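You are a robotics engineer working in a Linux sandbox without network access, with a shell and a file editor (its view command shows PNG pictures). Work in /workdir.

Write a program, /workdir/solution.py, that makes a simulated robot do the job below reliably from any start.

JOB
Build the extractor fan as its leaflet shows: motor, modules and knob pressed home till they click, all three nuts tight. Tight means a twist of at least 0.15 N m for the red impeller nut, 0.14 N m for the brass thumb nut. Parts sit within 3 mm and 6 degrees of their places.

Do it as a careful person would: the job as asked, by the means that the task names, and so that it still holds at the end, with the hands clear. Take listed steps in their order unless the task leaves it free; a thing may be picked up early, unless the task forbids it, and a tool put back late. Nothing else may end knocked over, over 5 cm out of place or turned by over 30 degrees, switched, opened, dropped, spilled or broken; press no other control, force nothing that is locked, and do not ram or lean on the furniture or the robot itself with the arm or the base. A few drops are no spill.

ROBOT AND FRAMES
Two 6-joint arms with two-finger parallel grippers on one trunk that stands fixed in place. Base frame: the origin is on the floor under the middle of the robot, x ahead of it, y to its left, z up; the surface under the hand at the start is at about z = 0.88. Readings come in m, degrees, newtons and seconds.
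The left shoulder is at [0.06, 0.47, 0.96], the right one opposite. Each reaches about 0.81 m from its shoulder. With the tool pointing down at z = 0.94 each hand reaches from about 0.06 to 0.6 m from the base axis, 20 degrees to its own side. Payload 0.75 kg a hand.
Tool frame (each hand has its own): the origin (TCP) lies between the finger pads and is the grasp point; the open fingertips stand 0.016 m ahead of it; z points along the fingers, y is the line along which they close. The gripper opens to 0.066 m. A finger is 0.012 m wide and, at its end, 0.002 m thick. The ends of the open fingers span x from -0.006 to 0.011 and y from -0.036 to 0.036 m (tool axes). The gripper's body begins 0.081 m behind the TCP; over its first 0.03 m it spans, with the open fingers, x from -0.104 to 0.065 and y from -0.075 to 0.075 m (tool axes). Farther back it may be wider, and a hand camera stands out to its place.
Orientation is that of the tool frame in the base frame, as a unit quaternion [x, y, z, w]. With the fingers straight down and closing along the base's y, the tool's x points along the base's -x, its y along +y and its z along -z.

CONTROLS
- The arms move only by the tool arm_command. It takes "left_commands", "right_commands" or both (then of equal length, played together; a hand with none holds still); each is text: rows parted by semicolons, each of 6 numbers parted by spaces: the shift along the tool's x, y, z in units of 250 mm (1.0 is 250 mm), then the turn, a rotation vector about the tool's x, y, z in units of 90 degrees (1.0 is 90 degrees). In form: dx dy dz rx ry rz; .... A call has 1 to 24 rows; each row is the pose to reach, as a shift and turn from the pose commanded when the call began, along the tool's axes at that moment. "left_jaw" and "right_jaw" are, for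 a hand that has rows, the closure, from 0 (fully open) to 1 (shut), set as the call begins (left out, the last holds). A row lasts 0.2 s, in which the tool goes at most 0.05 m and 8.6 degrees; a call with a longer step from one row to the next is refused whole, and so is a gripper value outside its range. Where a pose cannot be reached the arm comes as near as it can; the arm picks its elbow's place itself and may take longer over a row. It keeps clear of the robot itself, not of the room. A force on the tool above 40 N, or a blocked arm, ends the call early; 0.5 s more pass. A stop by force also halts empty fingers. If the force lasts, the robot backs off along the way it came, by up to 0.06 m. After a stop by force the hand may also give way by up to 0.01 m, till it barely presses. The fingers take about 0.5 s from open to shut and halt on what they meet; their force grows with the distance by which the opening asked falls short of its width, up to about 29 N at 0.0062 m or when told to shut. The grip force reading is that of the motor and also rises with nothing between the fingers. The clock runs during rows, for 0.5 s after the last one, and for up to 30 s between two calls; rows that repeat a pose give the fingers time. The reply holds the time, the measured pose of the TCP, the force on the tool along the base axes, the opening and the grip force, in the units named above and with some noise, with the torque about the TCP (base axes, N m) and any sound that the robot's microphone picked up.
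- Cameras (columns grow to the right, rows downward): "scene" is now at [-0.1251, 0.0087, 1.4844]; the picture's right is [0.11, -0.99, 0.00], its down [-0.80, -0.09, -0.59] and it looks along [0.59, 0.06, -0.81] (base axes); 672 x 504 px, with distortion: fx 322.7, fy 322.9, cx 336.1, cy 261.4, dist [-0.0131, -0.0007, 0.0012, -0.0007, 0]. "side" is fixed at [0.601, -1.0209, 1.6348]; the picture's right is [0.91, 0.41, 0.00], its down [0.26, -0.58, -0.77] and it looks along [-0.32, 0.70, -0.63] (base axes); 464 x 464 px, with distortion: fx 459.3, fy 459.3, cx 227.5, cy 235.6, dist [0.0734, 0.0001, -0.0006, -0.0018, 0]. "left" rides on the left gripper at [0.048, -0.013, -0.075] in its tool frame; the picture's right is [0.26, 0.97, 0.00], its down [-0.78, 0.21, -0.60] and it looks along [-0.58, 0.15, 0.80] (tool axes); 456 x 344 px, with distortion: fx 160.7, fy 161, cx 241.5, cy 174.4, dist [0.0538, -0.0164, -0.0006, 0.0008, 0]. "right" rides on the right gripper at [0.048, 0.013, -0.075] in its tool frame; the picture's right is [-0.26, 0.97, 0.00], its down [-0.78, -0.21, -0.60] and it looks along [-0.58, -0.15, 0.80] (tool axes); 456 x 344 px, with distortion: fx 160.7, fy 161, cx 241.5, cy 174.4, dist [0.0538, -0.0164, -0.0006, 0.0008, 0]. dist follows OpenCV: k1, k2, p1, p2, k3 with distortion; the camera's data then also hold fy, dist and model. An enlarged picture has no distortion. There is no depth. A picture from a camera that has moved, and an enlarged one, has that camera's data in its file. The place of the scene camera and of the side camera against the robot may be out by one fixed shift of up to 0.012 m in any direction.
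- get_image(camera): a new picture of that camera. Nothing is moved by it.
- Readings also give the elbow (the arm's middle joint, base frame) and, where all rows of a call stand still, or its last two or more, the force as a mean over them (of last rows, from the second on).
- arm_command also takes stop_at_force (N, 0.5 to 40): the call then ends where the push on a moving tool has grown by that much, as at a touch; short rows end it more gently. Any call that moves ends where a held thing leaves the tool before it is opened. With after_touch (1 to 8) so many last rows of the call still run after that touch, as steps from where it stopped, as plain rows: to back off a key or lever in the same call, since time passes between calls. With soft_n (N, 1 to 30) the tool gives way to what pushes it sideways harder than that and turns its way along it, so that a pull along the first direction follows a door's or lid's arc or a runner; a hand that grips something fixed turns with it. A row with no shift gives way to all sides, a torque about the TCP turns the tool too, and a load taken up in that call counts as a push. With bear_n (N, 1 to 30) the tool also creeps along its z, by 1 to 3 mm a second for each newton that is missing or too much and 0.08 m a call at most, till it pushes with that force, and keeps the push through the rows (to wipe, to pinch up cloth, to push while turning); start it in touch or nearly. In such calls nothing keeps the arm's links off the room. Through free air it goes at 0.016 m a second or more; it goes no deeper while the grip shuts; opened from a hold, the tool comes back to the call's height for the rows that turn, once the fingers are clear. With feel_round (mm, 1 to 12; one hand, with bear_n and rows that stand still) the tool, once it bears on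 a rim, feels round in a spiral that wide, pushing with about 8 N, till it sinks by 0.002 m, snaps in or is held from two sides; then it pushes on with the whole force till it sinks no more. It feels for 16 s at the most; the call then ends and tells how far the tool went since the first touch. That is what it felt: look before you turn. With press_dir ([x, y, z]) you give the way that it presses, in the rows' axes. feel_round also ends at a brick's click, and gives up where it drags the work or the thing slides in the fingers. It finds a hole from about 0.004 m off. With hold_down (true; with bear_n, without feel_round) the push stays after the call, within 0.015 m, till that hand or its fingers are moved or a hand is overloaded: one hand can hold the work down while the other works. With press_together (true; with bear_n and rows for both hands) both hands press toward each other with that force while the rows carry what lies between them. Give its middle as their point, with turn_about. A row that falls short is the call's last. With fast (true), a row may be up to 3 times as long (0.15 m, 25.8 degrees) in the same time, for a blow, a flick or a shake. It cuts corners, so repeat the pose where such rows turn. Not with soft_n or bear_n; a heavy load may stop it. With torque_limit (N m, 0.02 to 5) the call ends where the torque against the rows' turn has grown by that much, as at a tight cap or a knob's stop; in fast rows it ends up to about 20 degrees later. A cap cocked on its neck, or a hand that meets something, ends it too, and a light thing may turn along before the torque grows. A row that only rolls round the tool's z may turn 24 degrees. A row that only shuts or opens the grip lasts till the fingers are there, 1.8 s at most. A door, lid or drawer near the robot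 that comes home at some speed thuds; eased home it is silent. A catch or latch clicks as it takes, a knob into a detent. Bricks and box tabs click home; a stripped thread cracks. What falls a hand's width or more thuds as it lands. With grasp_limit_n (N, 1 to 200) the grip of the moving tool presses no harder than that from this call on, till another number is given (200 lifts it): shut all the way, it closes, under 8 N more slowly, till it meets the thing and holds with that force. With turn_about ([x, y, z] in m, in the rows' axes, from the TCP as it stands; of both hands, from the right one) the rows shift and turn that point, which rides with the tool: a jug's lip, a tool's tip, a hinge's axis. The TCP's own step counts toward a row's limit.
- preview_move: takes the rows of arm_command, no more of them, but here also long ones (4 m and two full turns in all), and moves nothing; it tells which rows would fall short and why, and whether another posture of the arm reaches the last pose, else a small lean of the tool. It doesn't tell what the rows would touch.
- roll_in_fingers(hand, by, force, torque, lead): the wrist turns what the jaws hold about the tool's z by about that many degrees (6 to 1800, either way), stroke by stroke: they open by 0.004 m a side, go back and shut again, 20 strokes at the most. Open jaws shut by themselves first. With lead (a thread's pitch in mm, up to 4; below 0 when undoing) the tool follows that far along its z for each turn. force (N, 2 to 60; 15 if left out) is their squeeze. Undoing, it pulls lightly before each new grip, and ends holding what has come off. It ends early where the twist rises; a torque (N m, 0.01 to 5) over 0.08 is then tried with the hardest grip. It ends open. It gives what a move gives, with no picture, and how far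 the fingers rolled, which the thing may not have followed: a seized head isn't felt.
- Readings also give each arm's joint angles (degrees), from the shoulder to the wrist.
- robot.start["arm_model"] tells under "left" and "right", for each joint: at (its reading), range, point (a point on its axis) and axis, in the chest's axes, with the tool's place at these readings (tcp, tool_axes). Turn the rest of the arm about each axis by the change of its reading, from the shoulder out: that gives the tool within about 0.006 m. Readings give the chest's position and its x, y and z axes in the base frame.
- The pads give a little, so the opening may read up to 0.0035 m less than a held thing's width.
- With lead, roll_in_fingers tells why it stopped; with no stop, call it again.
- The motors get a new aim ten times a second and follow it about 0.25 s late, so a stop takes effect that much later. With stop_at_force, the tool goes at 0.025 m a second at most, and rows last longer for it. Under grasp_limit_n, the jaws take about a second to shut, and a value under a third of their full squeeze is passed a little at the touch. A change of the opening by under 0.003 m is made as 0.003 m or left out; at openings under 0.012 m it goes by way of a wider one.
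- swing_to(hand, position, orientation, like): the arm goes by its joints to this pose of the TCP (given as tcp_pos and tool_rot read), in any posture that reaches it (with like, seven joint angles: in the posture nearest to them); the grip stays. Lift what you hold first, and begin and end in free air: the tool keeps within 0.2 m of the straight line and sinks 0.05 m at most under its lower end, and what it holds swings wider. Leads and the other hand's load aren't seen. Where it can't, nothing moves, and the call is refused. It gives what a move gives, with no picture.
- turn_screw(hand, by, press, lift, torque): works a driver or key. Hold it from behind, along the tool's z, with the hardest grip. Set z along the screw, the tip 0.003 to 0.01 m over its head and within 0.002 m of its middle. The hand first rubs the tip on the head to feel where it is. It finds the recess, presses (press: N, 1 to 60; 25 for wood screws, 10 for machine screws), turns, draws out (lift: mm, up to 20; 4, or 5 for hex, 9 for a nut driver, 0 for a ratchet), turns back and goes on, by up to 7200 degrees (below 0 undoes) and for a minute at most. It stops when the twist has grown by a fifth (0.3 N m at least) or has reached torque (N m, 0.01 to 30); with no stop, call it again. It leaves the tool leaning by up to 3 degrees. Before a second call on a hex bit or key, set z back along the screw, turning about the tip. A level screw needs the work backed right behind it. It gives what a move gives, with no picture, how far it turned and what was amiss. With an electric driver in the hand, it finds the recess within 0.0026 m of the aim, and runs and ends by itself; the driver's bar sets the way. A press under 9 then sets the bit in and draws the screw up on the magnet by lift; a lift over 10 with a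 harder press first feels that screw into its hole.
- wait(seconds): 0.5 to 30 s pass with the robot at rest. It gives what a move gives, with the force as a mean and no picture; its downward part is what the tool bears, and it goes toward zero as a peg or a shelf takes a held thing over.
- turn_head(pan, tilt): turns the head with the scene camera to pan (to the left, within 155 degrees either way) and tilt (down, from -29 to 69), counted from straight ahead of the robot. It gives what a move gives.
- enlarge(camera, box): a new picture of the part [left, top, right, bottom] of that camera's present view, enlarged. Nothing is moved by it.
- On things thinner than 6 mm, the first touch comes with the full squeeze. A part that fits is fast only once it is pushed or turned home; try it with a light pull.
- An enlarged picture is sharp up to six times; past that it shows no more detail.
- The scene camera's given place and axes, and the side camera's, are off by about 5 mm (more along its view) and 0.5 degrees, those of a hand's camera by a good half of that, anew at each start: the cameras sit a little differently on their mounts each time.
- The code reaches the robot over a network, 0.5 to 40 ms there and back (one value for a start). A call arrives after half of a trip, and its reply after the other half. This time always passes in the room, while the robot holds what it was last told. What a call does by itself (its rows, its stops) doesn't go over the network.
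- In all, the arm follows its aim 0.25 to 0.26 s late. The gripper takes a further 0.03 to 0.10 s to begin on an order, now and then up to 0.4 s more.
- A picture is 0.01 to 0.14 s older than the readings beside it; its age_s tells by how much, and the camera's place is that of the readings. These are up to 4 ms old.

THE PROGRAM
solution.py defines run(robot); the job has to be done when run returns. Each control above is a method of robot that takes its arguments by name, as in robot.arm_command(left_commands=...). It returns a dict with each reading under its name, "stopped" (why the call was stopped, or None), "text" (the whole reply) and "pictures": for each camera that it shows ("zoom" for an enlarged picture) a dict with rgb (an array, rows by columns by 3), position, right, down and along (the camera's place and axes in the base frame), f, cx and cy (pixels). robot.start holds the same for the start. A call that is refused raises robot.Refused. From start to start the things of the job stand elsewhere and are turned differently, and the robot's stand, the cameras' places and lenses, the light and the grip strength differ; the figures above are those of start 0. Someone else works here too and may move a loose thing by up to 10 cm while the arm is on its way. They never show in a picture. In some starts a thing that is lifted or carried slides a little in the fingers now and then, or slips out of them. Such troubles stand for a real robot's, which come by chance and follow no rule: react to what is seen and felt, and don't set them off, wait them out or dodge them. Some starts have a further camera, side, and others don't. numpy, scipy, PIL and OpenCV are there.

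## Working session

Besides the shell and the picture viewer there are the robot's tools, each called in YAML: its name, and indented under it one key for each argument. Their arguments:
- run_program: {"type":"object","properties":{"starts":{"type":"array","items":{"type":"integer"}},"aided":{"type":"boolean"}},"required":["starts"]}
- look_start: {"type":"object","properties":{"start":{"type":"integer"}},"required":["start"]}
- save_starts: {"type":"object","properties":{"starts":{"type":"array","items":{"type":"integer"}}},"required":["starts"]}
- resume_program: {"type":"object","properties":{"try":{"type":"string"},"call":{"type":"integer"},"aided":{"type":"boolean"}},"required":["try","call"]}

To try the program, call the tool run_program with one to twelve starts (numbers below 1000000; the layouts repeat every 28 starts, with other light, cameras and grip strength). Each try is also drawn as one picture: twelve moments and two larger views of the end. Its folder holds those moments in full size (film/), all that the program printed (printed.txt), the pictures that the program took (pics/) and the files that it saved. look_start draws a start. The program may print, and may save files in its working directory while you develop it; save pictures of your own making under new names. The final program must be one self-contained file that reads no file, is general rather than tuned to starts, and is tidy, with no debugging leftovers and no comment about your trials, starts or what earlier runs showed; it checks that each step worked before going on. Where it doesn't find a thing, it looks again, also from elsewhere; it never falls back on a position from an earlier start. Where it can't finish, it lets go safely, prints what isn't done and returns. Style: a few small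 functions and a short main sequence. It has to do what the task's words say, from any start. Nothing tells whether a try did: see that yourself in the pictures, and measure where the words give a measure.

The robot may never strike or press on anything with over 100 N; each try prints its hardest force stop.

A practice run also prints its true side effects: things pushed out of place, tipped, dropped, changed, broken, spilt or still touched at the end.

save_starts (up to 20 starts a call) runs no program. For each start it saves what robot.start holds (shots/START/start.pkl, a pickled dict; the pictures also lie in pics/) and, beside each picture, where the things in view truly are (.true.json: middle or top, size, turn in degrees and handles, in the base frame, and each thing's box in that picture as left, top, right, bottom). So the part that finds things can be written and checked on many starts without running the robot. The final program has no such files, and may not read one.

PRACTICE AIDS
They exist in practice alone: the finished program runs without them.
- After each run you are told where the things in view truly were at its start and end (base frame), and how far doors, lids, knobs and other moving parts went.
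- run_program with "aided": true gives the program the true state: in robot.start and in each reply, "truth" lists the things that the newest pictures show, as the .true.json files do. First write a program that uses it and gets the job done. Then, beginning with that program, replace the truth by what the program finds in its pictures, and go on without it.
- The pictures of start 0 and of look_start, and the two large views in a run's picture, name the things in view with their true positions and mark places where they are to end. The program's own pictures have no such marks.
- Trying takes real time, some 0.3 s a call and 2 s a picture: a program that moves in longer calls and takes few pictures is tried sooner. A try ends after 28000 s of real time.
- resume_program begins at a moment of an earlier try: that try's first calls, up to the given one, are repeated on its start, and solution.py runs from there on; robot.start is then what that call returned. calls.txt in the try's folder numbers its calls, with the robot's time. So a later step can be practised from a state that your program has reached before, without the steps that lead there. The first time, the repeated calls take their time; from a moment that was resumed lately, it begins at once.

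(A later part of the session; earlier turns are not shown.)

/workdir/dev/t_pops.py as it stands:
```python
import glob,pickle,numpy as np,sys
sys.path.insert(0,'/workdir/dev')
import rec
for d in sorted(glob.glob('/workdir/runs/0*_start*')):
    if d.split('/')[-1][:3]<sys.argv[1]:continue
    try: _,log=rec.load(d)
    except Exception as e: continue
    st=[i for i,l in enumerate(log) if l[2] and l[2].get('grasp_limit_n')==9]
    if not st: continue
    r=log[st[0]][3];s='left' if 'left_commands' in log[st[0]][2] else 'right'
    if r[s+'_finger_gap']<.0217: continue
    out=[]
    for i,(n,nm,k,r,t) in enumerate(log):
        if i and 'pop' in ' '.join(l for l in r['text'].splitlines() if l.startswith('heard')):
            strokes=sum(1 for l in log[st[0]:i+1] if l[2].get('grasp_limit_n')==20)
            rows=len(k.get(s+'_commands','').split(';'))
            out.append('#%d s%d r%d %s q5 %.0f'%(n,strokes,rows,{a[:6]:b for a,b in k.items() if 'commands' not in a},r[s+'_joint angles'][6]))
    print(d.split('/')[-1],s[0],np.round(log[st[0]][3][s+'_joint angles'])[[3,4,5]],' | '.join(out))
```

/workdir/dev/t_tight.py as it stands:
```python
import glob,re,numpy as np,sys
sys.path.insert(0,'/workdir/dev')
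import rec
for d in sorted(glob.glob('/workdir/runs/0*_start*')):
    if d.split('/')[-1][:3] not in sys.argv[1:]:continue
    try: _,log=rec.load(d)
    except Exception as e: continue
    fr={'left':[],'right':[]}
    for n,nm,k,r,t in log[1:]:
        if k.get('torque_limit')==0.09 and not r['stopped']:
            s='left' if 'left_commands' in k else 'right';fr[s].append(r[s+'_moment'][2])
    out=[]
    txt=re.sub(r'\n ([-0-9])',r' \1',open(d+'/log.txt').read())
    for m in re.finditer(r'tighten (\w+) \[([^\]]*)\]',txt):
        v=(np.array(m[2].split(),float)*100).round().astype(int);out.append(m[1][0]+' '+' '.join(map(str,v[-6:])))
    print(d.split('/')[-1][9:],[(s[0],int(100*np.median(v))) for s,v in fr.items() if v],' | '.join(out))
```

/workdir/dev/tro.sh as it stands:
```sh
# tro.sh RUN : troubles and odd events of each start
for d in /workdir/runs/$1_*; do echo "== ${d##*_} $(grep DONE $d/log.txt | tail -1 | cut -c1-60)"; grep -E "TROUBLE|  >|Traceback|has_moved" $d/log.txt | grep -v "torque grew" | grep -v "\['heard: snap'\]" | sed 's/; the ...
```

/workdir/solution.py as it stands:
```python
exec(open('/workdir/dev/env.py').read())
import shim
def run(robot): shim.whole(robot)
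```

run_program:
  starts: [141,143,144,145,147,154,158,159,160,161,163,164]

```text
start 141: the program ran to its end; ended at 1183 s after 875 calls; force stops 0; side effects: none; picture: runs/061_start141/film.png
truly, at the start (base frame, m): fan housing middle [0.332, -0.18, 0.934], turned -90.0 degrees; grey duct ring middle [0.377, -0.355, 0.913], turned -90.0 degrees; black impeller middle [0.384, -0.484, 0.903], turned -90.0 degrees; fan cover middle [0.37, 0.177, 0.922], turned 58.0 degrees; fan motor middle [0.266, -0.443, 0.911], turned 88.0 degrees; red impeller nut middle [0.215, -0.378, 0.893], turned 164.0 degrees; blue timer module middle [0.387, -0.045, 0.931], turned -90.0 degrees; green humidity module middle [0.438, -0.098, 0.898], turned -161.0 degrees; yellow capacitor middle [0.423, -0.202, 0.899], turned -13.0 degrees; brass thumb nut middle [0.315, -0.469, 0.895], turned 93.0 degrees; brass thumb nut middle [0.412, -0.558, 0.895], turned 132.0 degrees; blue timer knob middle [0.265, -0.384, 0.896], turned 40.0 degrees; dental retainer middle [0.489, -0.4, 0.885], turned 0.0 degrees; spectacles middle [0.479, -0.545, 0.901], turned -90.0 degrees; face cloth middle [0.454, 0.368, 0.853], its own corners [[0.365, 0.255, 0.853], [0.561, 0.277, 0.854], [0.54, 0.474, 0.853], [0.344, 0.452, 0.853]], 100% lying open; ultraviolet steriliser start button middle [0.553, -0.32, 0.912], slid to -0.0 (shut 0.0, open 0.003)
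truly, at the end (base frame, m): fan housing middle [0.334, -0.176, 0.934], turned -91.0 degrees; grey duct ring middle [0.334, -0.148, 0.917], turned -29.0 degrees; black impeller middle [0.334, -0.148, 0.931], turned -52.0 degrees; fan cover middle [0.334, -0.175, 0.948], turned -91.0 degrees; fan motor middle [0.334, -0.149, 0.924], turned -169.0 degrees; red impeller nut middle [0.334, -0.149, 0.953], turned 143.0 degrees; blue timer module middle [0.331, -0.236, 0.935], turned -91.0 degrees; green humidity module middle [0.373, -0.224, 0.915], turned -91.0 degrees; yellow capacitor middle [0.29, -0.233, 0.914], turned -35.0 degrees; brass thumb nut middle [0.383, -0.252, 0.974], turned 94.0 degrees; brass thumb nut middle [0.285, -0.1, 0.974], turned 162.0 degrees; blue timer knob middle [0.331, -0.236, 0.977], turned 55.0 degrees; fan parts board middle [0.332, -0.19, 0.884], turned -90.0 degrees; face cloth middle [0.454, 0.368, 0.853], its own corners [[0.365, 0.255, 0.853], [0.561, 0.277, 0.854], [0.54, 0.474, 0.853], [0.344, 0.452, 0.853]], 100% lying open; washing machine programme dial middle [0.284, 0.505, 0.762], turned to -0.0 degrees (shut 0.0, open 240.0); dental retainer middle [0.489, -0.4, 0.885], turned 0.0 degrees
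truly, parts that move: ultraviolet steriliser start button slides from 0 (shut) to 3 (open) mm: -0 at the start, -0 to -0 on the way, -0 at the end; washing machine programme dial turns from 0 (shut) to 240 (open) degrees: -0 at the start, -0 to -0 on the way, -0 at the end; washing machine start button slides from 0 (shut) to 3 (open) mm: -0 at the start, -0 to -0 on the way, -0 at the end; sensor soap dispenser power button slides from 0 (shut) to 3 (open) mm: -0 at the start, -0 to -0 on the way, -0 at the end; ultrasonic cleaner start button slides from 0 (shut) to 3 (open) mm: -0 at the start, -0 to -0 on the way, -0 at the end; counter top left drawer slides from 0 (shut) to 391 (open) mm: 0 at the start, 0 to 0 on the way, 0 at the end
The fan is built.

start 143: the program ran to its end; ended at 1377 s after 999 calls; force stops 1, the hardest at 47 N; side effects: none; picture: runs/061_start143/film.png
truly, at the start (base frame, m): fan housing middle [0.382, -0.03, 0.934], turned -90.0 degrees; grey duct ring middle [0.371, -0.202, 0.913], turned 113.0 degrees; black impeller middle [0.434, -0.334, 0.903], turned -90.0 degrees; fan cover middle [0.418, 0.337, 0.919], turned 150.0 degrees; fan motor middle [0.291, -0.397, 0.911], turned 64.0 degrees; red impeller nut middle [0.398, -0.41, 0.897], turned -148.0 degrees; blue timer module middle [0.437, 0.105, 0.931], turned -90.0 degrees; green humidity module middle [0.478, 0.108, 0.898], turned 63.0 degrees; yellow capacitor middle [0.29, 0.151, 0.899], turned 36.0 degrees; brass thumb nut middle [0.365, -0.333, 0.895], turned 166.0 degrees; brass thumb nut middle [0.523, -0.284, 0.886], turned -136.0 degrees; blue timer knob middle [0.263, -0.259, 0.887], turned 51.0 degrees; fan parts board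 middle [0.382, -0.04, 0.884], turned -90.0 degrees; tooth mug middle [0.544, 0.115, 0.928], turned 0.0 degrees; toothbrush middle [0.521, -0.085, 0.888], turned -92.0 degrees; toothbrush middle [0.554, -0.075, 0.888], turned -88.0 degrees
truly, at the end (base frame, m): fan housing middle [0.339, -0.086, 0.934], turned -90.0 degrees; grey duct ring middle [0.34, -0.059, 0.917], turned -173.0 degrees; black impeller middle [0.34, -0.058, 0.931], turned -88.0 degrees; fan cover middle [0.339, -0.085, 0.948], turned -90.0 degrees; fan motor middle [0.339, -0.059, 0.924], turned 147.0 degrees; red impeller nut middle [0.339, -0.059, 0.953], turned -126.0 degrees; blue timer module middle [0.337, -0.146, 0.935], turned 90.0 degrees; green humidity module middle [0.379, -0.133, 0.915], turned -90.0 degrees; yellow capacitor middle [0.296, -0.144, 0.914], turned -180.0 degrees; brass thumb nut middle [0.389, -0.161, 0.974], turned 152.0 degrees; brass thumb nut middle [0.29, -0.011, 0.974], turned -74.0 degrees; blue timer knob middle [0.337, -0.146, 0.977], turned 95.0 degrees; fan leaflet middle [0.384, -0.655, 1.013], turned -90.0 degrees
truly, parts that move: ultraviolet steriliser start button slides from 0 (shut) to 3 (open) mm: -0 at the start, -0 to -0 on the way, -0 at the end; ultrasonic cleaner start button slides from 0 (shut) to 3 (open) mm: -0 at the start, -0 to -0 on the way, -0 at the end; counter top left drawer slides from 0 (shut) to 391 (open) mm: 0 at the start, 0 to 0 on the way, 0 at the end; sensor soap dispenser power button slides from 0 (shut) to 3 (open) mm: -0 at the start, -0 to -0 on the way, -0 at the end
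The fan is built.

start 144: the program ran to its end; ended at 1269 s after 905 calls; force stops 0; side effects: none; picture: runs/061_start144/film.png
truly, at the start (base frame, m): fan housing middle [0.455, -0.057, 0.934], turned 13.0 degrees; grey duct ring middle [0.527, -0.255, 0.913], turned -90.0 degrees; black impeller middle [0.534, -0.384, 0.903], turned -90.0 degrees; fan cover middle [0.482, 0.19, 0.922], turned -90.0 degrees; fan motor middle [0.42, -0.225, 0.92], turned -90.0 degrees; red impeller nut middle [0.411, -0.454, 0.897], turned -27.0 degrees; blue timer module middle [0.537, 0.055, 0.931], turned -90.0 degrees; green humidity module middle [0.579, 0.109, 0.898], turned 53.0 degrees; yellow capacitor middle [0.584, 0.201, 0.899], turned 141.0 degrees; brass thumb nut middle [0.361, -0.391, 0.886], turned -23.0 degrees; brass thumb nut middle [0.365, -0.176, 0.892], turned 76.0 degrees; blue timer knob middle [0.498, -0.452, 0.896], turned 151.0 degrees; fan parts board middle [0.482, -0.09, 0.884], turned -90.0 degrees; washing machine programme dial middle [0.434, 0.605, 0.762], turned to -0.0 degrees (shut 0.0, open 240.0); toothbrush middle [0.621, -0.135, 0.888], turned -92.0 degrees; face cloth middle [0.604, 0.468, 0.853], its own corners [[0.515, 0.355, 0.853], [0.711, 0.377, 0.854], [0.69, 0.574, 0.853], [0.494, 0.552, 0.853]], 100% lying open
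truly, at the end (base frame, m): fan housing middle [0.46, -0.249, 0.934], turned 72.0 degrees; grey duct ring middle [0.451, -0.275, 0.917], turned -4.0 degrees; black impeller middle [0.45, -0.273, 0.931], turned -10.0 degrees; fan cover middle [0.46, -0.249, 0.948], turned 72.0 degrees; fan motor middle [0.451, -0.274, 0.924], turned -55.0 degrees; red impeller nut middle [0.451, -0.274, 0.953], turned -31.0 degrees; blue timer module middle [0.481, -0.192, 0.935], turned -108.0 degrees; green humidity module middle [0.437, -0.191, 0.915], turned 72.0 degrees; yellow capacitor middle [0.519, -0.207, 0.914], turned -123.0 degrees; brass thumb nut middle [0.484, -0.336, 0.974], turned -17.0 degrees; brass thumb nut middle [0.436, -0.162, 0.974], turned -100.0 degrees; blue timer knob middle [0.481, -0.192, 0.977], turned -2.0 degrees
truly, parts that move: washing machine programme dial turns from 0 (shut) to 240 (open) degrees: -0 at the start, -0 to -0 on the way, -0 at the end; ultraviolet steriliser start button slides from 0 (shut) to 3 (open) mm: -0 at the start, -0 to -0 on the way, -0 at the end; ultrasonic cleaner start button slides from 0 (shut) to 3 (open) mm: -0 at the start, -0 to -0 on the way, -0 at the end; sensor soap dispenser power button slides from 0 (shut) to 3 (open) mm: -0 at the start, -0 to -0 on the way, -0 at the end; washing machine start button slides from 0 (shut) to 3 (open) mm: -0 at the start, -0 to -0 on the way, -0 at the end; counter top left drawer slides from 0 (shut) to 391 (open) mm: 0 at the start, 0 to 0 on the way, 0 at the end
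The fan is built.

start 145: the program ran to its end; ended at 1156 s after 847 calls; force stops 0; side effects: none; picture: runs/061_start145/film.png
truly, at the start (base frame, m): fan housing middle [0.332, 0.02, 0.934], turned -90.0 degrees; grey duct ring middle [0.377, -0.155, 0.913], turned -90.0 degrees; black impeller middle [0.384, -0.284, 0.903], turned -90.0 degrees; fan cover middle [0.342, 0.351, 0.922], turned 31.0 degrees; fan motor middle [0.255, -0.277, 0.911], turned -84.0 degrees; red impeller nut middle [0.269, -0.118, 0.897], turned -54.0 degrees; blue timer module middle [0.387, 0.155, 0.931], turned -90.0 degrees; green humidity module middle [0.464, 0.106, 0.894], turned -65.0 degrees; yellow capacitor middle [0.243, -0.006, 0.899], turned 99.0 degrees; brass thumb nut middle [0.229, -0.211, 0.895], turned -125.0 degrees; brass thumb nut middle [0.457, -0.246, 0.886], turned -9.0 degrees; blue timer knob middle [0.226, -0.337, 0.896], turned 170.0 degrees; fan parts board middle [0.332, 0.01, 0.884], turned -90.0 degrees; tooth mug middle [0.494, 0.165, 0.928], turned 0.0 degrees; toothbrush middle [0.471, -0.035, 0.888], turned -92.0 degrees; toothbrush middle [0.504, -0.025, 0.888], turned -88.0 degrees
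truly, at the end (base frame, m): fan housing middle [0.318, -0.111, 0.934], turned -90.0 degrees; grey duct ring middle [0.318, -0.084, 0.917], turned -15.0 degrees; black impeller middle [0.317, -0.084, 0.931], turned -7.0 degrees; fan cover middle [0.318, -0.111, 0.948], turned -90.0 degrees; fan motor middle [0.319, -0.084, 0.924], turned -155.0 degrees; red impeller nut middle [0.319, -0.084, 0.953], turned -14.0 degrees; blue timer module middle [0.317, -0.171, 0.935], turned -89.0 degrees; green humidity module middle [0.359, -0.157, 0.915], turned 90.0 degrees; yellow capacitor middle [0.276, -0.169, 0.914], turned -15.0 degrees; brass thumb nut middle [0.369, -0.185, 0.974], turned -145.0 degrees; brass thumb nut middle [0.268, -0.036, 0.974], turned -39.0 degrees; blue timer knob middle [0.317, -0.171, 0.976], turned 140.0 degrees; fan leaflet middle [0.328, -0.605, 1.013], turned -88.0 degrees; spectacles middle [0.479, -0.345, 0.901], turned -90.0 degrees; ultrasonic cleaner start button middle [0.536, -0.39, 0.927], slid to -0.0 (shut 0.0, open 0.003)
truly, parts that move: ultraviolet steriliser start button slides from 0 (shut) to 3 (open) mm: -0 at the start, -0 to -0 on the way, -0 at the end; ultrasonic cleaner start button slides from 0 (shut) to 3 (open) mm: -0 at the start, -0 to -0 on the way, -0 at the end; counter top left drawer slides from 0 (shut) to 391 (open) mm: 0 at the start, 0 to 0 on the way, 0 at the end; electric toothbrush button slides from 0 (shut) to 3 (open) mm: -0 at the start, -0 to -0 on the way, -0 at the end
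The fan is built.

start 147: the program ran to its end; ended at 1407 s after 1062 calls; force stops 0; side effects: none; picture: runs/061_start147/film.png
truly, at the start (base frame, m): fan housing middle [0.348, 0.015, 0.934], turned -10.0 degrees; grey duct ring middle [0.377, -0.155, 0.913], turned -90.0 degrees; black impeller middle [0.384, -0.284, 0.903], turned -90.0 degrees; fan cover middle [0.361, 0.293, 0.922], turned 99.0 degrees; fan motor middle [0.228, 0.203, 0.911], turned 176.0 degrees; red impeller nut middle [0.288, -0.156, 0.897], turned 167.0 degrees; blue timer module middle [0.387, 0.155, 0.931], turned -90.0 degrees; green humidity module middle [0.25, 0.266, 0.898], turned 128.0 degrees; yellow capacitor middle [0.49, 0.1, 0.89], turned -168.0 degrees; brass thumb nut middle [0.302, -0.253, 0.895], turned -18.0 degrees; brass thumb nut middle [0.214, -0.312, 0.891], turned 110.0 degrees; blue timer knob middle [0.472, -0.165, 0.887], turned -34.0 degrees; fan parts board middle [0.332, 0.01, 0.884], turned -90.0 degrees; tooth mug middle [0.494, 0.165, 0.928], turned 0.0 degrees; toothbrush middle [0.471, -0.035, 0.888], turned -92.0 degrees; toothbrush middle [0.504, -0.025, 0.888], turned -88.0 degrees
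truly, at the end (base frame, m): fan housing middle [0.311, -0.139, 0.934], turned -35.0 degrees; grey duct ring middle [0.289, -0.124, 0.917], turned -6.0 degrees; black impeller middle [0.29, -0.123, 0.931], turned -116.0 degrees; fan cover middle [0.311, -0.14, 0.948], turned -35.0 degrees; fan motor middle [0.29, -0.124, 0.924], turned -57.0 degrees; red impeller nut middle [0.29, -0.124, 0.953], turned 100.0 degrees; blue timer module middle [0.358, -0.176, 0.936], turned -37.0 degrees; green humidity module middle [0.373, -0.134, 0.915], turned 145.0 degrees; yellow capacitor middle [0.333, -0.208, 0.915], turned 73.0 degrees; brass thumb nut middle [0.401, -0.142, 0.974], turned -41.0 degrees; brass thumb nut middle [0.221, -0.137, 0.974], turned -22.0 degrees; blue timer knob middle [0.358, -0.177, 0.977], turned -99.0 degrees; fan leaflet middle [0.316, -0.632, 1.013], turned -91.0 degrees; spectacles middle [0.479, -0.345, 0.901], turned -90.0 degrees; ultrasonic cleaner start button middle [0.536, -0.39, 0.927], slid to -0.0 (shut 0.0, open 0.003)
truly, parts that move: ultraviolet steriliser start button slides from 0 (shut) to 3 (open) mm: -0 at the start, -0 to -0 on the way, -0 at the end; ultrasonic cleaner start button slides from 0 (shut) to 3 (open) mm: -0 at the start, -0 to -0 on the way, -0 at the end; counter top left drawer slides from 0 (shut) to 391 (open) mm: 0 at the start, 0 to 0 on the way, 0 at the end; sensor soap dispenser power button slides from 0 (shut) to 3 (open) mm: -0 at the start, -0 to -0 on the way, -0 at the end
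The fan is built.

start 154: the program ran to its end; ended at 1460 s after 1045 calls; force stops 2, the hardest at 40 N; side effects: none; picture: runs/061_start154/film.png
truly, at the start (base frame, m): fan housing middle [0.478, 0.057, 0.934], turned -179.0 degrees; grey duct ring middle [0.527, -0.155, 0.913], turned -90.0 degrees; black impeller middle [0.498, -0.295, 0.903], turned -101.0 degrees; fan cover middle [0.539, 0.325, 0.922], turned -51.0 degrees; fan motor middle [0.375, -0.316, 0.911], turned -90.0 degrees; red impeller nut middle [0.454, -0.042, 0.897], turned -103.0 degrees; blue timer module middle [0.537, 0.155, 0.931], turned -90.0 degrees; green humidity module middle [0.377, 0.247, 0.898], turned 134.0 degrees; yellow capacitor middle [0.503, 0.177, 0.899], turned -21.0 degrees; brass thumb nut middle [0.399, -0.168, 0.895], turned 58.0 degrees; brass thumb nut middle [0.366, -0.224, 0.892], turned 71.0 degrees; blue timer knob middle [0.575, -0.355, 0.896], turned 121.0 degrees; fan parts board middle [0.482, 0.01, 0.884], turned -90.0 degrees; tooth mug middle [0.644, 0.165, 0.928], turned 0.0 degrees; toothbrush middle [0.621, -0.035, 0.888], turned -92.0 degrees; washing machine start button middle [0.438, 0.45, 0.748], slid to -0.0 (shut 0.0, open 0.003)
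truly, at the end (base frame, m): fan housing middle [0.466, -0.195, 0.934], turned 94.0 degrees; grey duct ring middle [0.468, -0.223, 0.917], turned -114.0 degrees; black impeller middle [0.468, -0.222, 0.931], turned -157.0 degrees; fan cover middle [0.467, -0.196, 0.948], turned 94.0 degrees; fan motor middle [0.468, -0.222, 0.924], turned 117.0 degrees; red impeller nut middle [0.468, -0.222, 0.953], turned -2.0 degrees; blue timer module middle [0.464, -0.135, 0.935], turned -86.0 degrees; green humidity module middle [0.423, -0.15, 0.915], turned 94.0 degrees; yellow capacitor middle [0.505, -0.134, 0.914], turned -71.0 degrees; brass thumb nut middle [0.411, -0.123, 0.974], turned 7.0 degrees; brass thumb nut middle [0.521, -0.266, 0.974], turned 78.0 degrees; blue timer knob middle [0.464, -0.135, 0.976], turned -130.0 degrees; fan leaflet middle [0.476, -0.61, 1.013], turned -91.0 degrees
truly, parts that move: washing machine start button slides from 0 (shut) to 3 (open) mm: -0 at the start, -0 to -0 on the way, -0 at the end; ultraviolet steriliser start button slides from 0 (shut) to 3 (open) mm: -0 at the start, -0 to -0 on the way, -0 at the end; ultrasonic cleaner start button slides from 0 (shut) to 3 (open) mm: -0 at the start, -0 to -0 on the way, -0 at the end; counter top left drawer slides from 0 (shut) to 391 (open) mm: 0 at the start, 0 to 0 on the way, 0 at the end; ultrasonic cleaner lid turns from 0 (shut) to 98 (open) degrees: -0 at the start, -0 to -0 on the way, -0 at the end
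The fan is built.

start 158: the program ran to its end; ended at 1207 s after 865 calls; force stops 0; side effects: none; picture: runs/061_start158/film.png
truly, at the start (base frame, m): fan housing middle [0.382, -0.13, 0.934], turned -90.0 degrees; grey duct ring middle [0.427, -0.305, 0.913], turned -90.0 degrees; black impeller middle [0.404, -0.44, 0.903], turned -126.0 degrees; fan cover middle [0.34, 0.134, 0.922], turned -101.0 degrees; fan motor middle [0.32, -0.275, 0.92], turned -90.0 degrees; red impeller nut middle [0.476, -0.211, 0.897], turned -85.0 degrees; blue timer module middle [0.437, 0.005, 0.931], turned -90.0 degrees; green humidity module middle [0.486, 0.14, 0.898], turned 173.0 degrees; yellow capacitor middle [0.276, -0.041, 0.899], turned 35.0 degrees; brass thumb nut middle [0.48, -0.102, 0.895], turned -158.0 degrees; brass thumb nut middle [0.55, -0.311, 0.886], turned 56.0 degrees; blue timer knob middle [0.277, -0.382, 0.896], turned -179.0 degrees; fan parts board middle [0.382, -0.14, 0.884], turned -90.0 degrees; toothbrush middle [0.521, -0.185, 0.888], turned -92.0 degrees; tooth mug middle [0.544, 0.015, 0.928], turned 0.0 degrees; toothbrush middle [0.554, -0.175, 0.888], turned -88.0 degrees
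truly, at the end (base frame, m): fan housing middle [0.385, -0.129, 0.934], turned -92.0 degrees; grey duct ring middle [0.385, -0.103, 0.917], turned -29.0 degrees; black impeller middle [0.386, -0.101, 0.931], turned -93.0 degrees; fan cover middle [0.384, -0.129, 0.948], turned -92.0 degrees; fan motor middle [0.385, -0.102, 0.924], turned -73.0 degrees; red impeller nut middle [0.385, -0.102, 0.953], turned 150.0 degrees; blue timer module middle [0.381, -0.189, 0.935], turned 88.0 degrees; green humidity module middle [0.423, -0.178, 0.915], turned 89.0 degrees; yellow capacitor middle [0.34, -0.186, 0.914], turned -61.0 degrees; brass thumb nut middle [0.433, -0.206, 0.974], turned 42.0 degrees; brass thumb nut middle [0.337, -0.053, 0.974], turned 3.0 degrees; blue timer knob middle [0.381, -0.189, 0.976], turned -156.0 degrees; fan parts board middle [0.382, -0.14, 0.884], turned -90.0 degrees
truly, parts that move: electric toothbrush button slides from 0 (shut) to 3 (open) mm: -0 at the start, -0 to -0 on the way, -0 at the end; ultraviolet steriliser start button slides from 0 (shut) to 3 (open) mm: -0 at the start, -0 to -0 on the way, -0 at the end; counter top left drawer slides from 0 (shut) to 391 (open) mm: 0 at the start, 0 to 0 on the way, 0 at the end; ultrasonic cleaner start button slides from 0 (shut) to 3 (open) mm: -0 at the start, -0 to -0 on the way, -0 at the end; sensor soap dispenser power button slides from 0 (shut) to 3 (open) mm: -0 at the start, -0 to -0 on the way, -0 at the end; washing machine start button slides from 0 (shut) to 3 (open) mm: -0 at the start, -0 to -0 on the way, -0 at the end
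The fan is built.

start 159: the program ran to its end; ended at 1197 s after 853 calls; force stops 0; side effects: none; picture: runs/061_start159/film.png
truly, at the start (base frame, m): fan housing middle [0.375, -0.129, 0.934], turned -90.0 degrees; grey duct ring middle [0.421, -0.304, 0.913], turned -90.0 degrees; black impeller middle [0.388, -0.425, 0.903], turned 101.0 degrees; fan cover middle [0.472, 0.17, 0.921], turned -103.0 degrees; fan motor middle [0.274, -0.261, 0.911], turned 166.0 degrees; red impeller nut middle [0.279, -0.373, 0.897], turned -114.0 degrees; blue timer module middle [0.43, 0.006, 0.931], turned -90.0 degrees; green humidity module middle [0.271, -0.011, 0.898], turned 35.0 degrees; yellow capacitor middle [0.469, -0.013, 0.899], turned 66.0 degrees; brass thumb nut middle [0.343, -0.26, 0.895], turned -92.0 degrees; brass thumb nut middle [0.52, -0.355, 0.891], turned 53.0 degrees; blue timer knob middle [0.278, -0.466, 0.896], turned 26.0 degrees; fan parts board middle [0.375, -0.139, 0.884], turned -90.0 degrees; toothbrush middle [0.521, -0.185, 0.888], turned -92.0 degrees; tooth mug middle [0.544, 0.015, 0.928], turned 0.0 degrees; toothbrush middle [0.554, -0.175, 0.888], turned -88.0 degrees
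truly, at the end (base frame, m): fan housing middle [0.374, -0.128, 0.934], turned -93.0 degrees; grey duct ring middle [0.376, -0.101, 0.917], turned -31.0 degrees; black impeller middle [0.377, -0.101, 0.931], turned 141.0 degrees; fan cover middle [0.374, -0.127, 0.948], turned -93.0 degrees; fan motor middle [0.376, -0.101, 0.924], turned 50.0 degrees; red impeller nut middle [0.376, -0.101, 0.953], turned -123.0 degrees; blue timer module middle [0.369, -0.188, 0.935], turned 88.0 degrees; green humidity module middle [0.412, -0.177, 0.915], turned 87.0 degrees; yellow capacitor middle [0.329, -0.184, 0.914], turned -18.0 degrees; brass thumb nut middle [0.421, -0.205, 0.974], turned -153.0 degrees; brass thumb nut middle [0.328, -0.051, 0.974], turned 78.0 degrees; blue timer knob middle [0.369, -0.188, 0.976], turned 68.0 degrees; fan parts board middle [0.375, -0.139, 0.884], turned -90.0 degrees
truly, parts that move: electric toothbrush button slides from 0 (shut) to 3 (open) mm: -0 at the start, -0 to -0 on the way, -0 at the end; ultraviolet steriliser start button slides from 0 (shut) to 3 (open) mm: -0 at the start, -0 to -0 on the way, -0 at the end; ultrasonic cleaner start button slides from 0 (shut) to 3 (open) mm: -0 at the start, -0 to -0 on the way, -0 at the end; counter top left drawer slides from 0 (shut) to 391 (open) mm: 0 at the start, 0 to 0 on the way, 0 at the end; washing machine start button slides from 0 (shut) to 3 (open) mm: -0 at the start, -0 to -0 on the way, -0 at the end; sensor soap dispenser power button slides from 0 (shut) to 3 (open) mm: -0 at the start, -0 to -0 on the way, -0 at the end
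The fan is built.

start 160: the program ran to its end; ended at 1359 s after 971 calls; force stops 0; side effects: none; picture: runs/061_start160/film.png
truly, at the start (base frame, m): fan housing middle [0.482, 0.02, 0.934], turned -90.0 degrees; grey duct ring middle [0.527, -0.155, 0.913], turned -90.0 degrees; black impeller middle [0.506, -0.324, 0.903], turned 161.0 degrees; fan cover middle [0.5, 0.325, 0.922], turned -156.0 degrees; fan motor middle [0.42, -0.125, 0.92], turned -90.0 degrees; red impeller nut middle [0.737, -0.195, 0.888], turned 29.0 degrees; blue timer module middle [0.537, 0.155, 0.931], turned -90.0 degrees; green humidity module middle [0.356, -0.018, 0.892], turned -90.0 degrees; yellow capacitor middle [0.392, 0.088, 0.899], turned 2.0 degrees; brass thumb nut middle [0.361, -0.413, 0.886], turned -176.0 degrees; brass thumb nut middle [0.361, -0.159, 0.886], turned 108.0 degrees; blue timer knob middle [0.609, -0.165, 0.887], turned -99.0 degrees; fan parts board middle [0.482, 0.01, 0.884], turned -90.0 degrees; toothbrush middle [0.621, -0.035, 0.888], turned -92.0 degrees; tooth mug middle [0.644, 0.165, 0.928], turned 0.0 degrees; toothbrush middle [0.654, -0.025, 0.888], turned -88.0 degrees
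truly, at the end (base frame, m): fan housing middle [0.454, -0.064, 0.934], turned -89.0 degrees; grey duct ring middle [0.453, -0.037, 0.917], turned -90.0 degrees; black impeller middle [0.453, -0.036, 0.931], turned -48.0 degrees; fan cover middle [0.454, -0.064, 0.948], turned -89.0 degrees; fan motor middle [0.453, -0.037, 0.924], turned -51.0 degrees; red impeller nut middle [0.453, -0.037, 0.953], turned 166.0 degrees; blue timer module middle [0.453, -0.124, 0.935], turned -90.0 degrees; green humidity module middle [0.494, -0.111, 0.915], turned -90.0 degrees; yellow capacitor middle [0.412, -0.123, 0.914], turned 91.0 degrees; brass thumb nut middle [0.505, -0.138, 0.974], turned 94.0 degrees; brass thumb nut middle [0.403, 0.01, 0.974], turned 98.0 degrees; blue timer knob middle [0.453, -0.125, 0.976], turned -152.0 degrees; fan leaflet middle [0.484, -0.605, 1.013], turned -90.0 degrees
truly, parts that move: ultraviolet steriliser start button slides from 0 (shut) to 3 (open) mm: -0 at the start, -0 to -0 on the way, -0 at the end; counter top left drawer slides from 0 (shut) to 391 (open) mm: 0 at the start, 0 to 0 on the way, 0 at the end; ultrasonic cleaner start button slides from 0 (shut) to 3 (open) mm: -0 at the start, -0 to -0 on the way, -0 at the end; ultrasonic cleaner lid turns from 0 (shut) to 98 (open) degrees: -0 at the start, -0 to -0 on the way, -0 at the end; sensor soap dispenser power button slides from 0 (shut) to 3 (open) mm: -0 at the start, -0 to -0 on the way, -0 at the end; washing machine start button slides from 0 (shut) to 3 (open) mm: -0 at the start, -0 to -0 on the way, -0 at the end
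The fan is built.

start 161: the program ran to its end; ended at 1457 s after 1020 calls; force stops 0; side effects: none; picture: runs/061_start161/film.png
truly, at the start (base frame, m): fan housing middle [0.432, 0.02, 0.934], turned -90.0 degrees; grey duct ring middle [0.477, -0.155, 0.913], turned -90.0 degrees; black impeller middle [0.484, -0.284, 0.903], turned -90.0 degrees; fan cover middle [0.408, 0.289, 0.922], turned 92.0 degrees; fan motor middle [0.352, -0.106, 0.911], turned 139.0 degrees; red impeller nut middle [0.56, -0.177, 0.888], turned 148.0 degrees; blue timer module middle [0.487, 0.155, 0.931], turned -90.0 degrees; green humidity module middle [0.323, -0.046, 0.898], turned 43.0 degrees; yellow capacitor middle [0.53, 0.288, 0.899], turned 20.0 degrees; brass thumb nut middle [0.521, -0.357, 0.895], turned 12.0 degrees; brass thumb nut middle [0.365, -0.357, 0.895], turned 51.0 degrees; blue timer knob middle [0.454, -0.366, 0.896], turned -89.0 degrees; fan parts board middle [0.432, 0.01, 0.884], turned -90.0 degrees; tooth mug middle [0.594, 0.165, 0.928], turned 0.0 degrees; toothbrush middle [0.571, -0.035, 0.888], turned -92.0 degrees; toothbrush middle [0.604, -0.025, 0.888], turned -88.0 degrees
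truly, at the end (base frame, m): fan housing middle [0.429, -0.156, 0.934], turned -91.0 degrees; grey duct ring middle [0.429, -0.129, 0.917], turned -15.0 degrees; black impeller middle [0.428, -0.128, 0.931], turned -11.0 degrees; fan cover middle [0.428, -0.156, 0.948], turned -91.0 degrees; fan motor middle [0.429, -0.129, 0.924], turned -84.0 degrees; red impeller nut middle [0.429, -0.129, 0.953], turned 139.0 degrees; blue timer module middle [0.425, -0.216, 0.935], turned -91.0 degrees; green humidity module middle [0.468, -0.203, 0.915], turned -91.0 degrees; yellow capacitor middle [0.384, -0.213, 0.914], turned 28.0 degrees; brass thumb nut middle [0.38, -0.08, 0.974], turned -48.0 degrees; brass thumb nut middle [0.477, -0.232, 0.974], turned -176.0 degrees; blue timer knob middle [0.425, -0.216, 0.976], turned 0.0 degrees; fan leaflet middle [0.434, -0.605, 1.013], turned -90.0 degrees
truly, parts that move: ultraviolet steriliser start button slides from 0 (shut) to 3 (open) mm: -0 at the start, -0 to -0 on the way, -0 at the end; counter top left drawer slides from 0 (shut) to 391 (open) mm: 0 at the start, 0 to 0 on the way, 0 at the end; ultrasonic cleaner start button slides from 0 (shut) to 3 (open) mm: -0 at the start, -0 to -0 on the way, -0 at the end; sensor soap dispenser power button slides from 0 (shut) to 3 (open) mm: -0 at the start, -0 to -0 on the way, -0 at the end; electric toothbrush button slides from 0 (shut) to 3 (open) mm: -0 at the start, -0 to -0 on the way, -0 at the end; ultrasonic cleaner lid turns from 0 (shut) to 98 (open) degrees: -0 at the start, -0 to -0 on the way, -0 at the end
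The fan is built.

start 163: the program ran to its end; ended at 1338 s after 976 calls; force stops 0; side effects: none; picture: runs/061_start163/film.png
truly, at the start (base frame, m): fan housing middle [0.382, -0.13, 0.934], turned -90.0 degrees; grey duct ring middle [0.427, -0.305, 0.913], turned -90.0 degrees; black impeller middle [0.429, -0.458, 0.903], turned 113.0 degrees; fan cover middle [0.425, 0.187, 0.922], turned 150.0 degrees; fan motor middle [0.326, -0.279, 0.911], turned 140.0 degrees; blue timer module middle [0.437, 0.005, 0.931], turned -90.0 degrees; green humidity module middle [0.478, -0.185, 0.898], turned 6.0 degrees; yellow capacitor middle [0.281, 0.032, 0.899], turned 71.0 degrees; brass thumb nut middle [0.264, -0.169, 0.892], turned -117.0 degrees; brass thumb nut middle [0.346, -0.445, 0.895], turned 72.0 degrees; blue timer knob middle [0.263, -0.417, 0.887], turned 48.0 degrees; fan parts board middle [0.382, -0.14, 0.884], turned -90.0 degrees; tooth mug middle [0.544, 0.015, 0.928], turned 0.0 degrees; toothbrush middle [0.521, -0.185, 0.888], turned -92.0 degrees; toothbrush middle [0.554, -0.175, 0.888], turned -88.0 degrees; sensor soap dispenser power button middle [0.659, 0.165, 1.054], slid to -0.0 (shut 0.0, open 0.003)
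truly, at the end (base frame, m): fan housing middle [0.38, -0.147, 0.934], turned -90.0 degrees; grey duct ring middle [0.38, -0.12, 0.917], turned -27.0 degrees; black impeller middle [0.38, -0.121, 0.931], turned 104.0 degrees; fan cover middle [0.38, -0.146, 0.948], turned -89.0 degrees; fan motor middle [0.38, -0.12, 0.924], turned 124.0 degrees; red impeller nut middle [0.38, -0.12, 0.953], turned -71.0 degrees; blue timer module middle [0.378, -0.207, 0.935], turned 91.0 degrees; green humidity module middle [0.42, -0.194, 0.915], turned 91.0 degrees; yellow capacitor middle [0.337, -0.205, 0.914], turned -60.0 degrees; brass thumb nut middle [0.329, -0.072, 0.974], turned 54.0 degrees; brass thumb nut middle [0.43, -0.222, 0.974], turned -80.0 degrees; blue timer knob middle [0.379, -0.207, 0.976], turned 85.0 degrees; fan parts board middle [0.382, -0.14, 0.884], turned -90.0 degrees
truly, parts that move: sensor soap dispenser power button slides from 0 (shut) to 3 (open) mm: -0 at the start, -0 to -0 on the way, -0 at the end; ultraviolet steriliser start button slides from 0 (shut) to 3 (open) mm: -0 at the start, -0 to -0 on the way, -0 at the end; electric toothbrush button slides from 0 (shut) to 3 (open) mm: -0 at the start, -0 to -0 on the way, -0 at the end; ultrasonic cleaner start button slides from 0 (shut) to 3 (open) mm: -0 at the start, -0 to -0 on the way, -0 at the end; washing machine start button slides from 0 (shut) to 3 (open) mm: -0 at the start, -0 to -0 on the way, -0 at the end; counter top left drawer slides from 0 (shut) to 391 (open) mm: 0 at the start, 0 to 0 on the way, 0 at the end
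The fan is built.

start 164: the program ran to its end; ended at 1424 s after 1038 calls; force stops 0; side effects: none; picture: runs/061_start164/film.png
truly, at the start (base frame, m): fan housing middle [0.482, 0.02, 0.934], turned -90.0 degrees; grey duct ring middle [0.504, -0.142, 0.913], turned -81.0 degrees; black impeller middle [0.534, -0.284, 0.903], turned -90.0 degrees; fan cover middle [0.51, 0.319, 0.922], turned 147.0 degrees; fan motor middle [0.405, -0.13, 0.911], turned 57.0 degrees; red impeller nut middle [0.583, 0.004, 0.897], turned -133.0 degrees; blue timer module middle [0.537, 0.155, 0.931], turned -90.0 degrees; green humidity module middle [0.381, 0.009, 0.898], turned 90.0 degrees; yellow capacitor middle [0.584, 0.129, 0.899], turned 59.0 degrees; brass thumb nut middle [0.376, -0.254, 0.895], turned -23.0 degrees; brass thumb nut middle [0.378, -0.339, 0.895], turned 37.0 degrees; blue timer knob middle [0.515, -0.358, 0.896], turned 87.0 degrees; fan parts board middle [0.482, 0.01, 0.884], turned -90.0 degrees; tooth mug middle [0.644, 0.165, 0.928], turned 0.0 degrees; toothbrush middle [0.621, -0.035, 0.888], turned -92.0 degrees; toothbrush middle [0.654, -0.025, 0.888], turned -88.0 degrees
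truly, at the end (base frame, m): fan housing middle [0.458, -0.102, 0.934], turned -78.0 degrees; grey duct ring middle [0.451, -0.076, 0.917], turned -84.0 degrees; black impeller middle [0.451, -0.075, 0.931], turned -43.0 degrees; fan cover middle [0.458, -0.102, 0.948], turned -78.0 degrees; fan motor middle [0.452, -0.076, 0.924], turned 135.0 degrees; red impeller nut middle [0.452, -0.076, 0.953], turned 124.0 degrees; blue timer module middle [0.468, -0.161, 0.935], turned -78.0 degrees; green humidity module middle [0.507, -0.14, 0.915], turned -78.0 degrees; yellow capacitor middle [0.428, -0.168, 0.914], turned 58.0 degrees; brass thumb nut middle [0.393, -0.04, 0.974], turned -29.0 degrees; brass thumb nut middle [0.523, -0.165, 0.974], turned 114.0 degrees; blue timer knob middle [0.468, -0.161, 0.977], turned -113.0 degrees; fan leaflet middle [0.483, -0.596, 1.013], turned -91.0 degrees
truly, parts that move: ultraviolet steriliser start button slides from 0 (shut) to 3 (open) mm: -0 at the start, -0 to -0 on the way, -0 at the end; ultrasonic cleaner start button slides from 0 (shut) to 3 (open) mm: -0 at the start, -0 to -0 on the way, -0 at the end; counter top left drawer slides from 0 (shut) to 391 (open) mm: 0 at the start, 0 to 0 on the way, 0 at the end; sensor soap dispenser power button slides from 0 (shut) to 3 (open) mm: -0 at the start, -0 to -0 on the way, -0 at the end; electric toothbrush button slides from 0 (shut) to 3 (open) mm: -0 at the start, -0 to -0 on the way, -0 at the end
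The fan is built.
```

```bash
cd /workdir && cp data/solution_060.py solution.py && bash dev/tro.sh 061 | head -90; python dev/t_pops.py 061 | tail -20
```

```text
== start141 #874 1180 build_on DONE knob real 2214 cpu 169
#809 1106 TROUBLE regrip the brass nut has slipped out of the fingers 0.64
== start143 #998 1374 build_on DONE knob real 2271 cpu 172
#332   > ['heard: pop']
#354   > ['heard: pop']
#364   > ['heard: pop']
#381   > ['heard: pop']
#398   > ['heard: snap', 'stopped in row 3 (right hand): the force on the tool passed its limit at 47 N (the readings are from aft
== start144 #904 1264 build_on DONE knob real 2121 cpu 166
#237   > ['heard: pop']
#264   > ['heard: pop']
#276   > ['heard: pop']
#371 499 TROUBLE look_at the humidity module lies the other way round 0.53
#377 506 has_moved capacitor
== start145 #846 1153 build_on DONE knob real 2102 cpu 139
#261   > ['heard: pop']
== start147 #1061 1404 build_on DONE knob real 2472 cpu 147
#311   > ['heard: pop']
#713 971 TROUBLE regrip the brass nut has slipped out of the fingers 0.75
#847 1171 TROUBLE regrip the brass nut has slipped out of the fingers 0.71
== start154 #1044 1457 build_on DONE knob real 2478 cpu 186
#223 264 TROUBLE look_at the impeller is not where it was 0.16
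#228 271 has_moved impeller
#368   > ['heard: pop']
#687   > ['stopped in row 3 (right hand): the force on the tool passed its limit at 40 N (the readings are from after the']
#687 942 TROUBLE travel the right arm was stopped on its way 0.67
#689   > ['stopped in row 3 (right hand): the force on the tool passed its limit at 40 N (the readings are from after the']
#689 945 TROUBLE travel the right arm was stopped on its way 0.67
== start158 #864 1204 build_on DONE knob real 2054 cpu 142
#101 111 TROUBLE look_at the duct ring is not where it was 0.12
#106 117 has_moved duct ring
#278   > ['heard: pop']
#703   > ['stopped in row 2 (right hand): the held thing left the tool
#704 984 TROUBLE look_in_hand the brass nut is not in the fingers as it was 0.00
== start159 #852 1194 build_on DONE knob real 2047 cpu 150
#249   > ['heard: pop']
== start160 #970 1355 build_on DONE knob real 2091 cpu 156
#313   > ['heard: pop']
#912 1263 TROUBLE look_at the knob is not where it was 0.15
#918 1275 TROUBLE inspect the knob is not to be seen 0.24
== start161 #1019 1453 build_on DONE knob real 2440 cpu 164
#794 1152 TROUBLE look_at the brass nut is not where it was 0.16
#799 1160 has_moved brass nut
== start163 #975 1336 build_on DONE knob real 2242 cpu 167
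#77 76 TROUBLE look_at the duct ring is not where it was 0.17
#82 81 has_moved duct ring
#130 123 has_moved red nut
#268   > ['heard: pop']
#622 838 TROUBLE regrip the brass nut is not on its thread 0.17
#729 1011 TROUBLE regrip the brass nut has slipped out of the fingers 0.69
#877   > ['stopped in row 14 (right hand): the held thing left the tool
#878 1222 TROUBLE regrip the brass nut has slipped out of the fingers 0.63
== start164 #1037 1421 build_on DONE knob real 2531 cpu 169
#704 960 TROUBLE look_at_housing the housing is not where it was 0.23
061_start141 r [89.  3. 78.] 
061_start143 r [66.  5. 85.] #332 s0 r16 {'torque': 0.1} q5 117 | #354 s2 r14 {'torque': 0.09} q5 151 | #364 s3 r14 {'torque': 0.09} q5 152 | #381 s4 r14 {'torque': 0.09} q5 152
061_start144 r [64. -3. 88.] #237 s0 r16 {'torque': 0.1} q5 126 | #264 s2 r14 {'torque': 0.09} q5 151 | #276 s3 r24 {'torque': 0.09} q5 40
061_start145 l [64.  3. 86.] #261 s0 r16 {'torque': 0.1} q5 -124
061_start147 l [53. -3. 92.] #311 s3 r14 {'torque': 0.09} q5 -148
061_start154 r [48. -2. 92.] #368 s0 r6 {} q5 -122
061_start158 r [67.  2. 86.] #278 s1 r24 {'torque': 0.09} q5 40
061_start159 r [68. -4. 86.] #249 s2 r24 {'torque': 0.09} q5 43
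061_start160 r [57.  7. 91.] #313 s2 r24 {'torque': 0.09} q5 40
061_start161 r [62.  0. 89.] 
061_start163 r [68.  6. 88.] #268 s1 r14 {'torque': 0.09} q5 149
061_start164 r [60.  2. 86.] 
```

```bash
cd /workdir && python dev/t_tight.py 061 | cut -c1-200 | tail -50
```

```text
141 [('r', 4)] T 39 43 | T 42 13 22 16 22 26 | T 42 30 21 29
143 [('r', 4)] T 27 30 30 | T 36 29 18 19 24 | T 16 18 17 23 20 32
144 [('r', 6)] T 24 33 36 | T 33 37 14 25 | T 15 17 37 32 17 34
145 [('l', 5), ('r', 3)] T 25 20 14 41 46 | T 9 21 37 30 10 28 | T -1 27 37 41
147 [('l', 4), ('r', 4)] T 34 44 | T 30 37 31 | F 31 30 9 21 12 7 | F 26 33 10 22 15 13 | F 14 33 6 24 20 -3 | F 18 27 24 20 21 0 | F 7 28 26 14 19 -1 | T 8 28 25 14 25
154 [('r', 5)] T 23 13 18 36 39 | T 23 12 16 38 35 | T 12 16 38 34 16 26
158 [('r', 5)] T 42 35 26 | T 35 42 14 32 | T 25 42 23
159 [('r', 4)] T 20 23 19 27 34 | F 32 31 14 18 20 11 | T 16 9 23 30 4 25 | T 6 24 35 43
160 [('r', 4)] T 44 | T 28 31 8 26 | F 29 33 13 21 21 2 | T 4 25 43
161 [('r', 4)] T 29 21 12 25 35 | T 3 26 32 21 21 29 | F 35 35 11 21 17 14 | F 21 37 9 24 13 6 | T 20 2 24 30 16 23
163 [('r', 4)] T 34 37 26 | T 23 40 26 | T 18 15 23 22 24 23
164 [('r', 5)] T 10 25 34 42 | T 11 20 26 21 27 33 | T 8 31 14 23 31
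```

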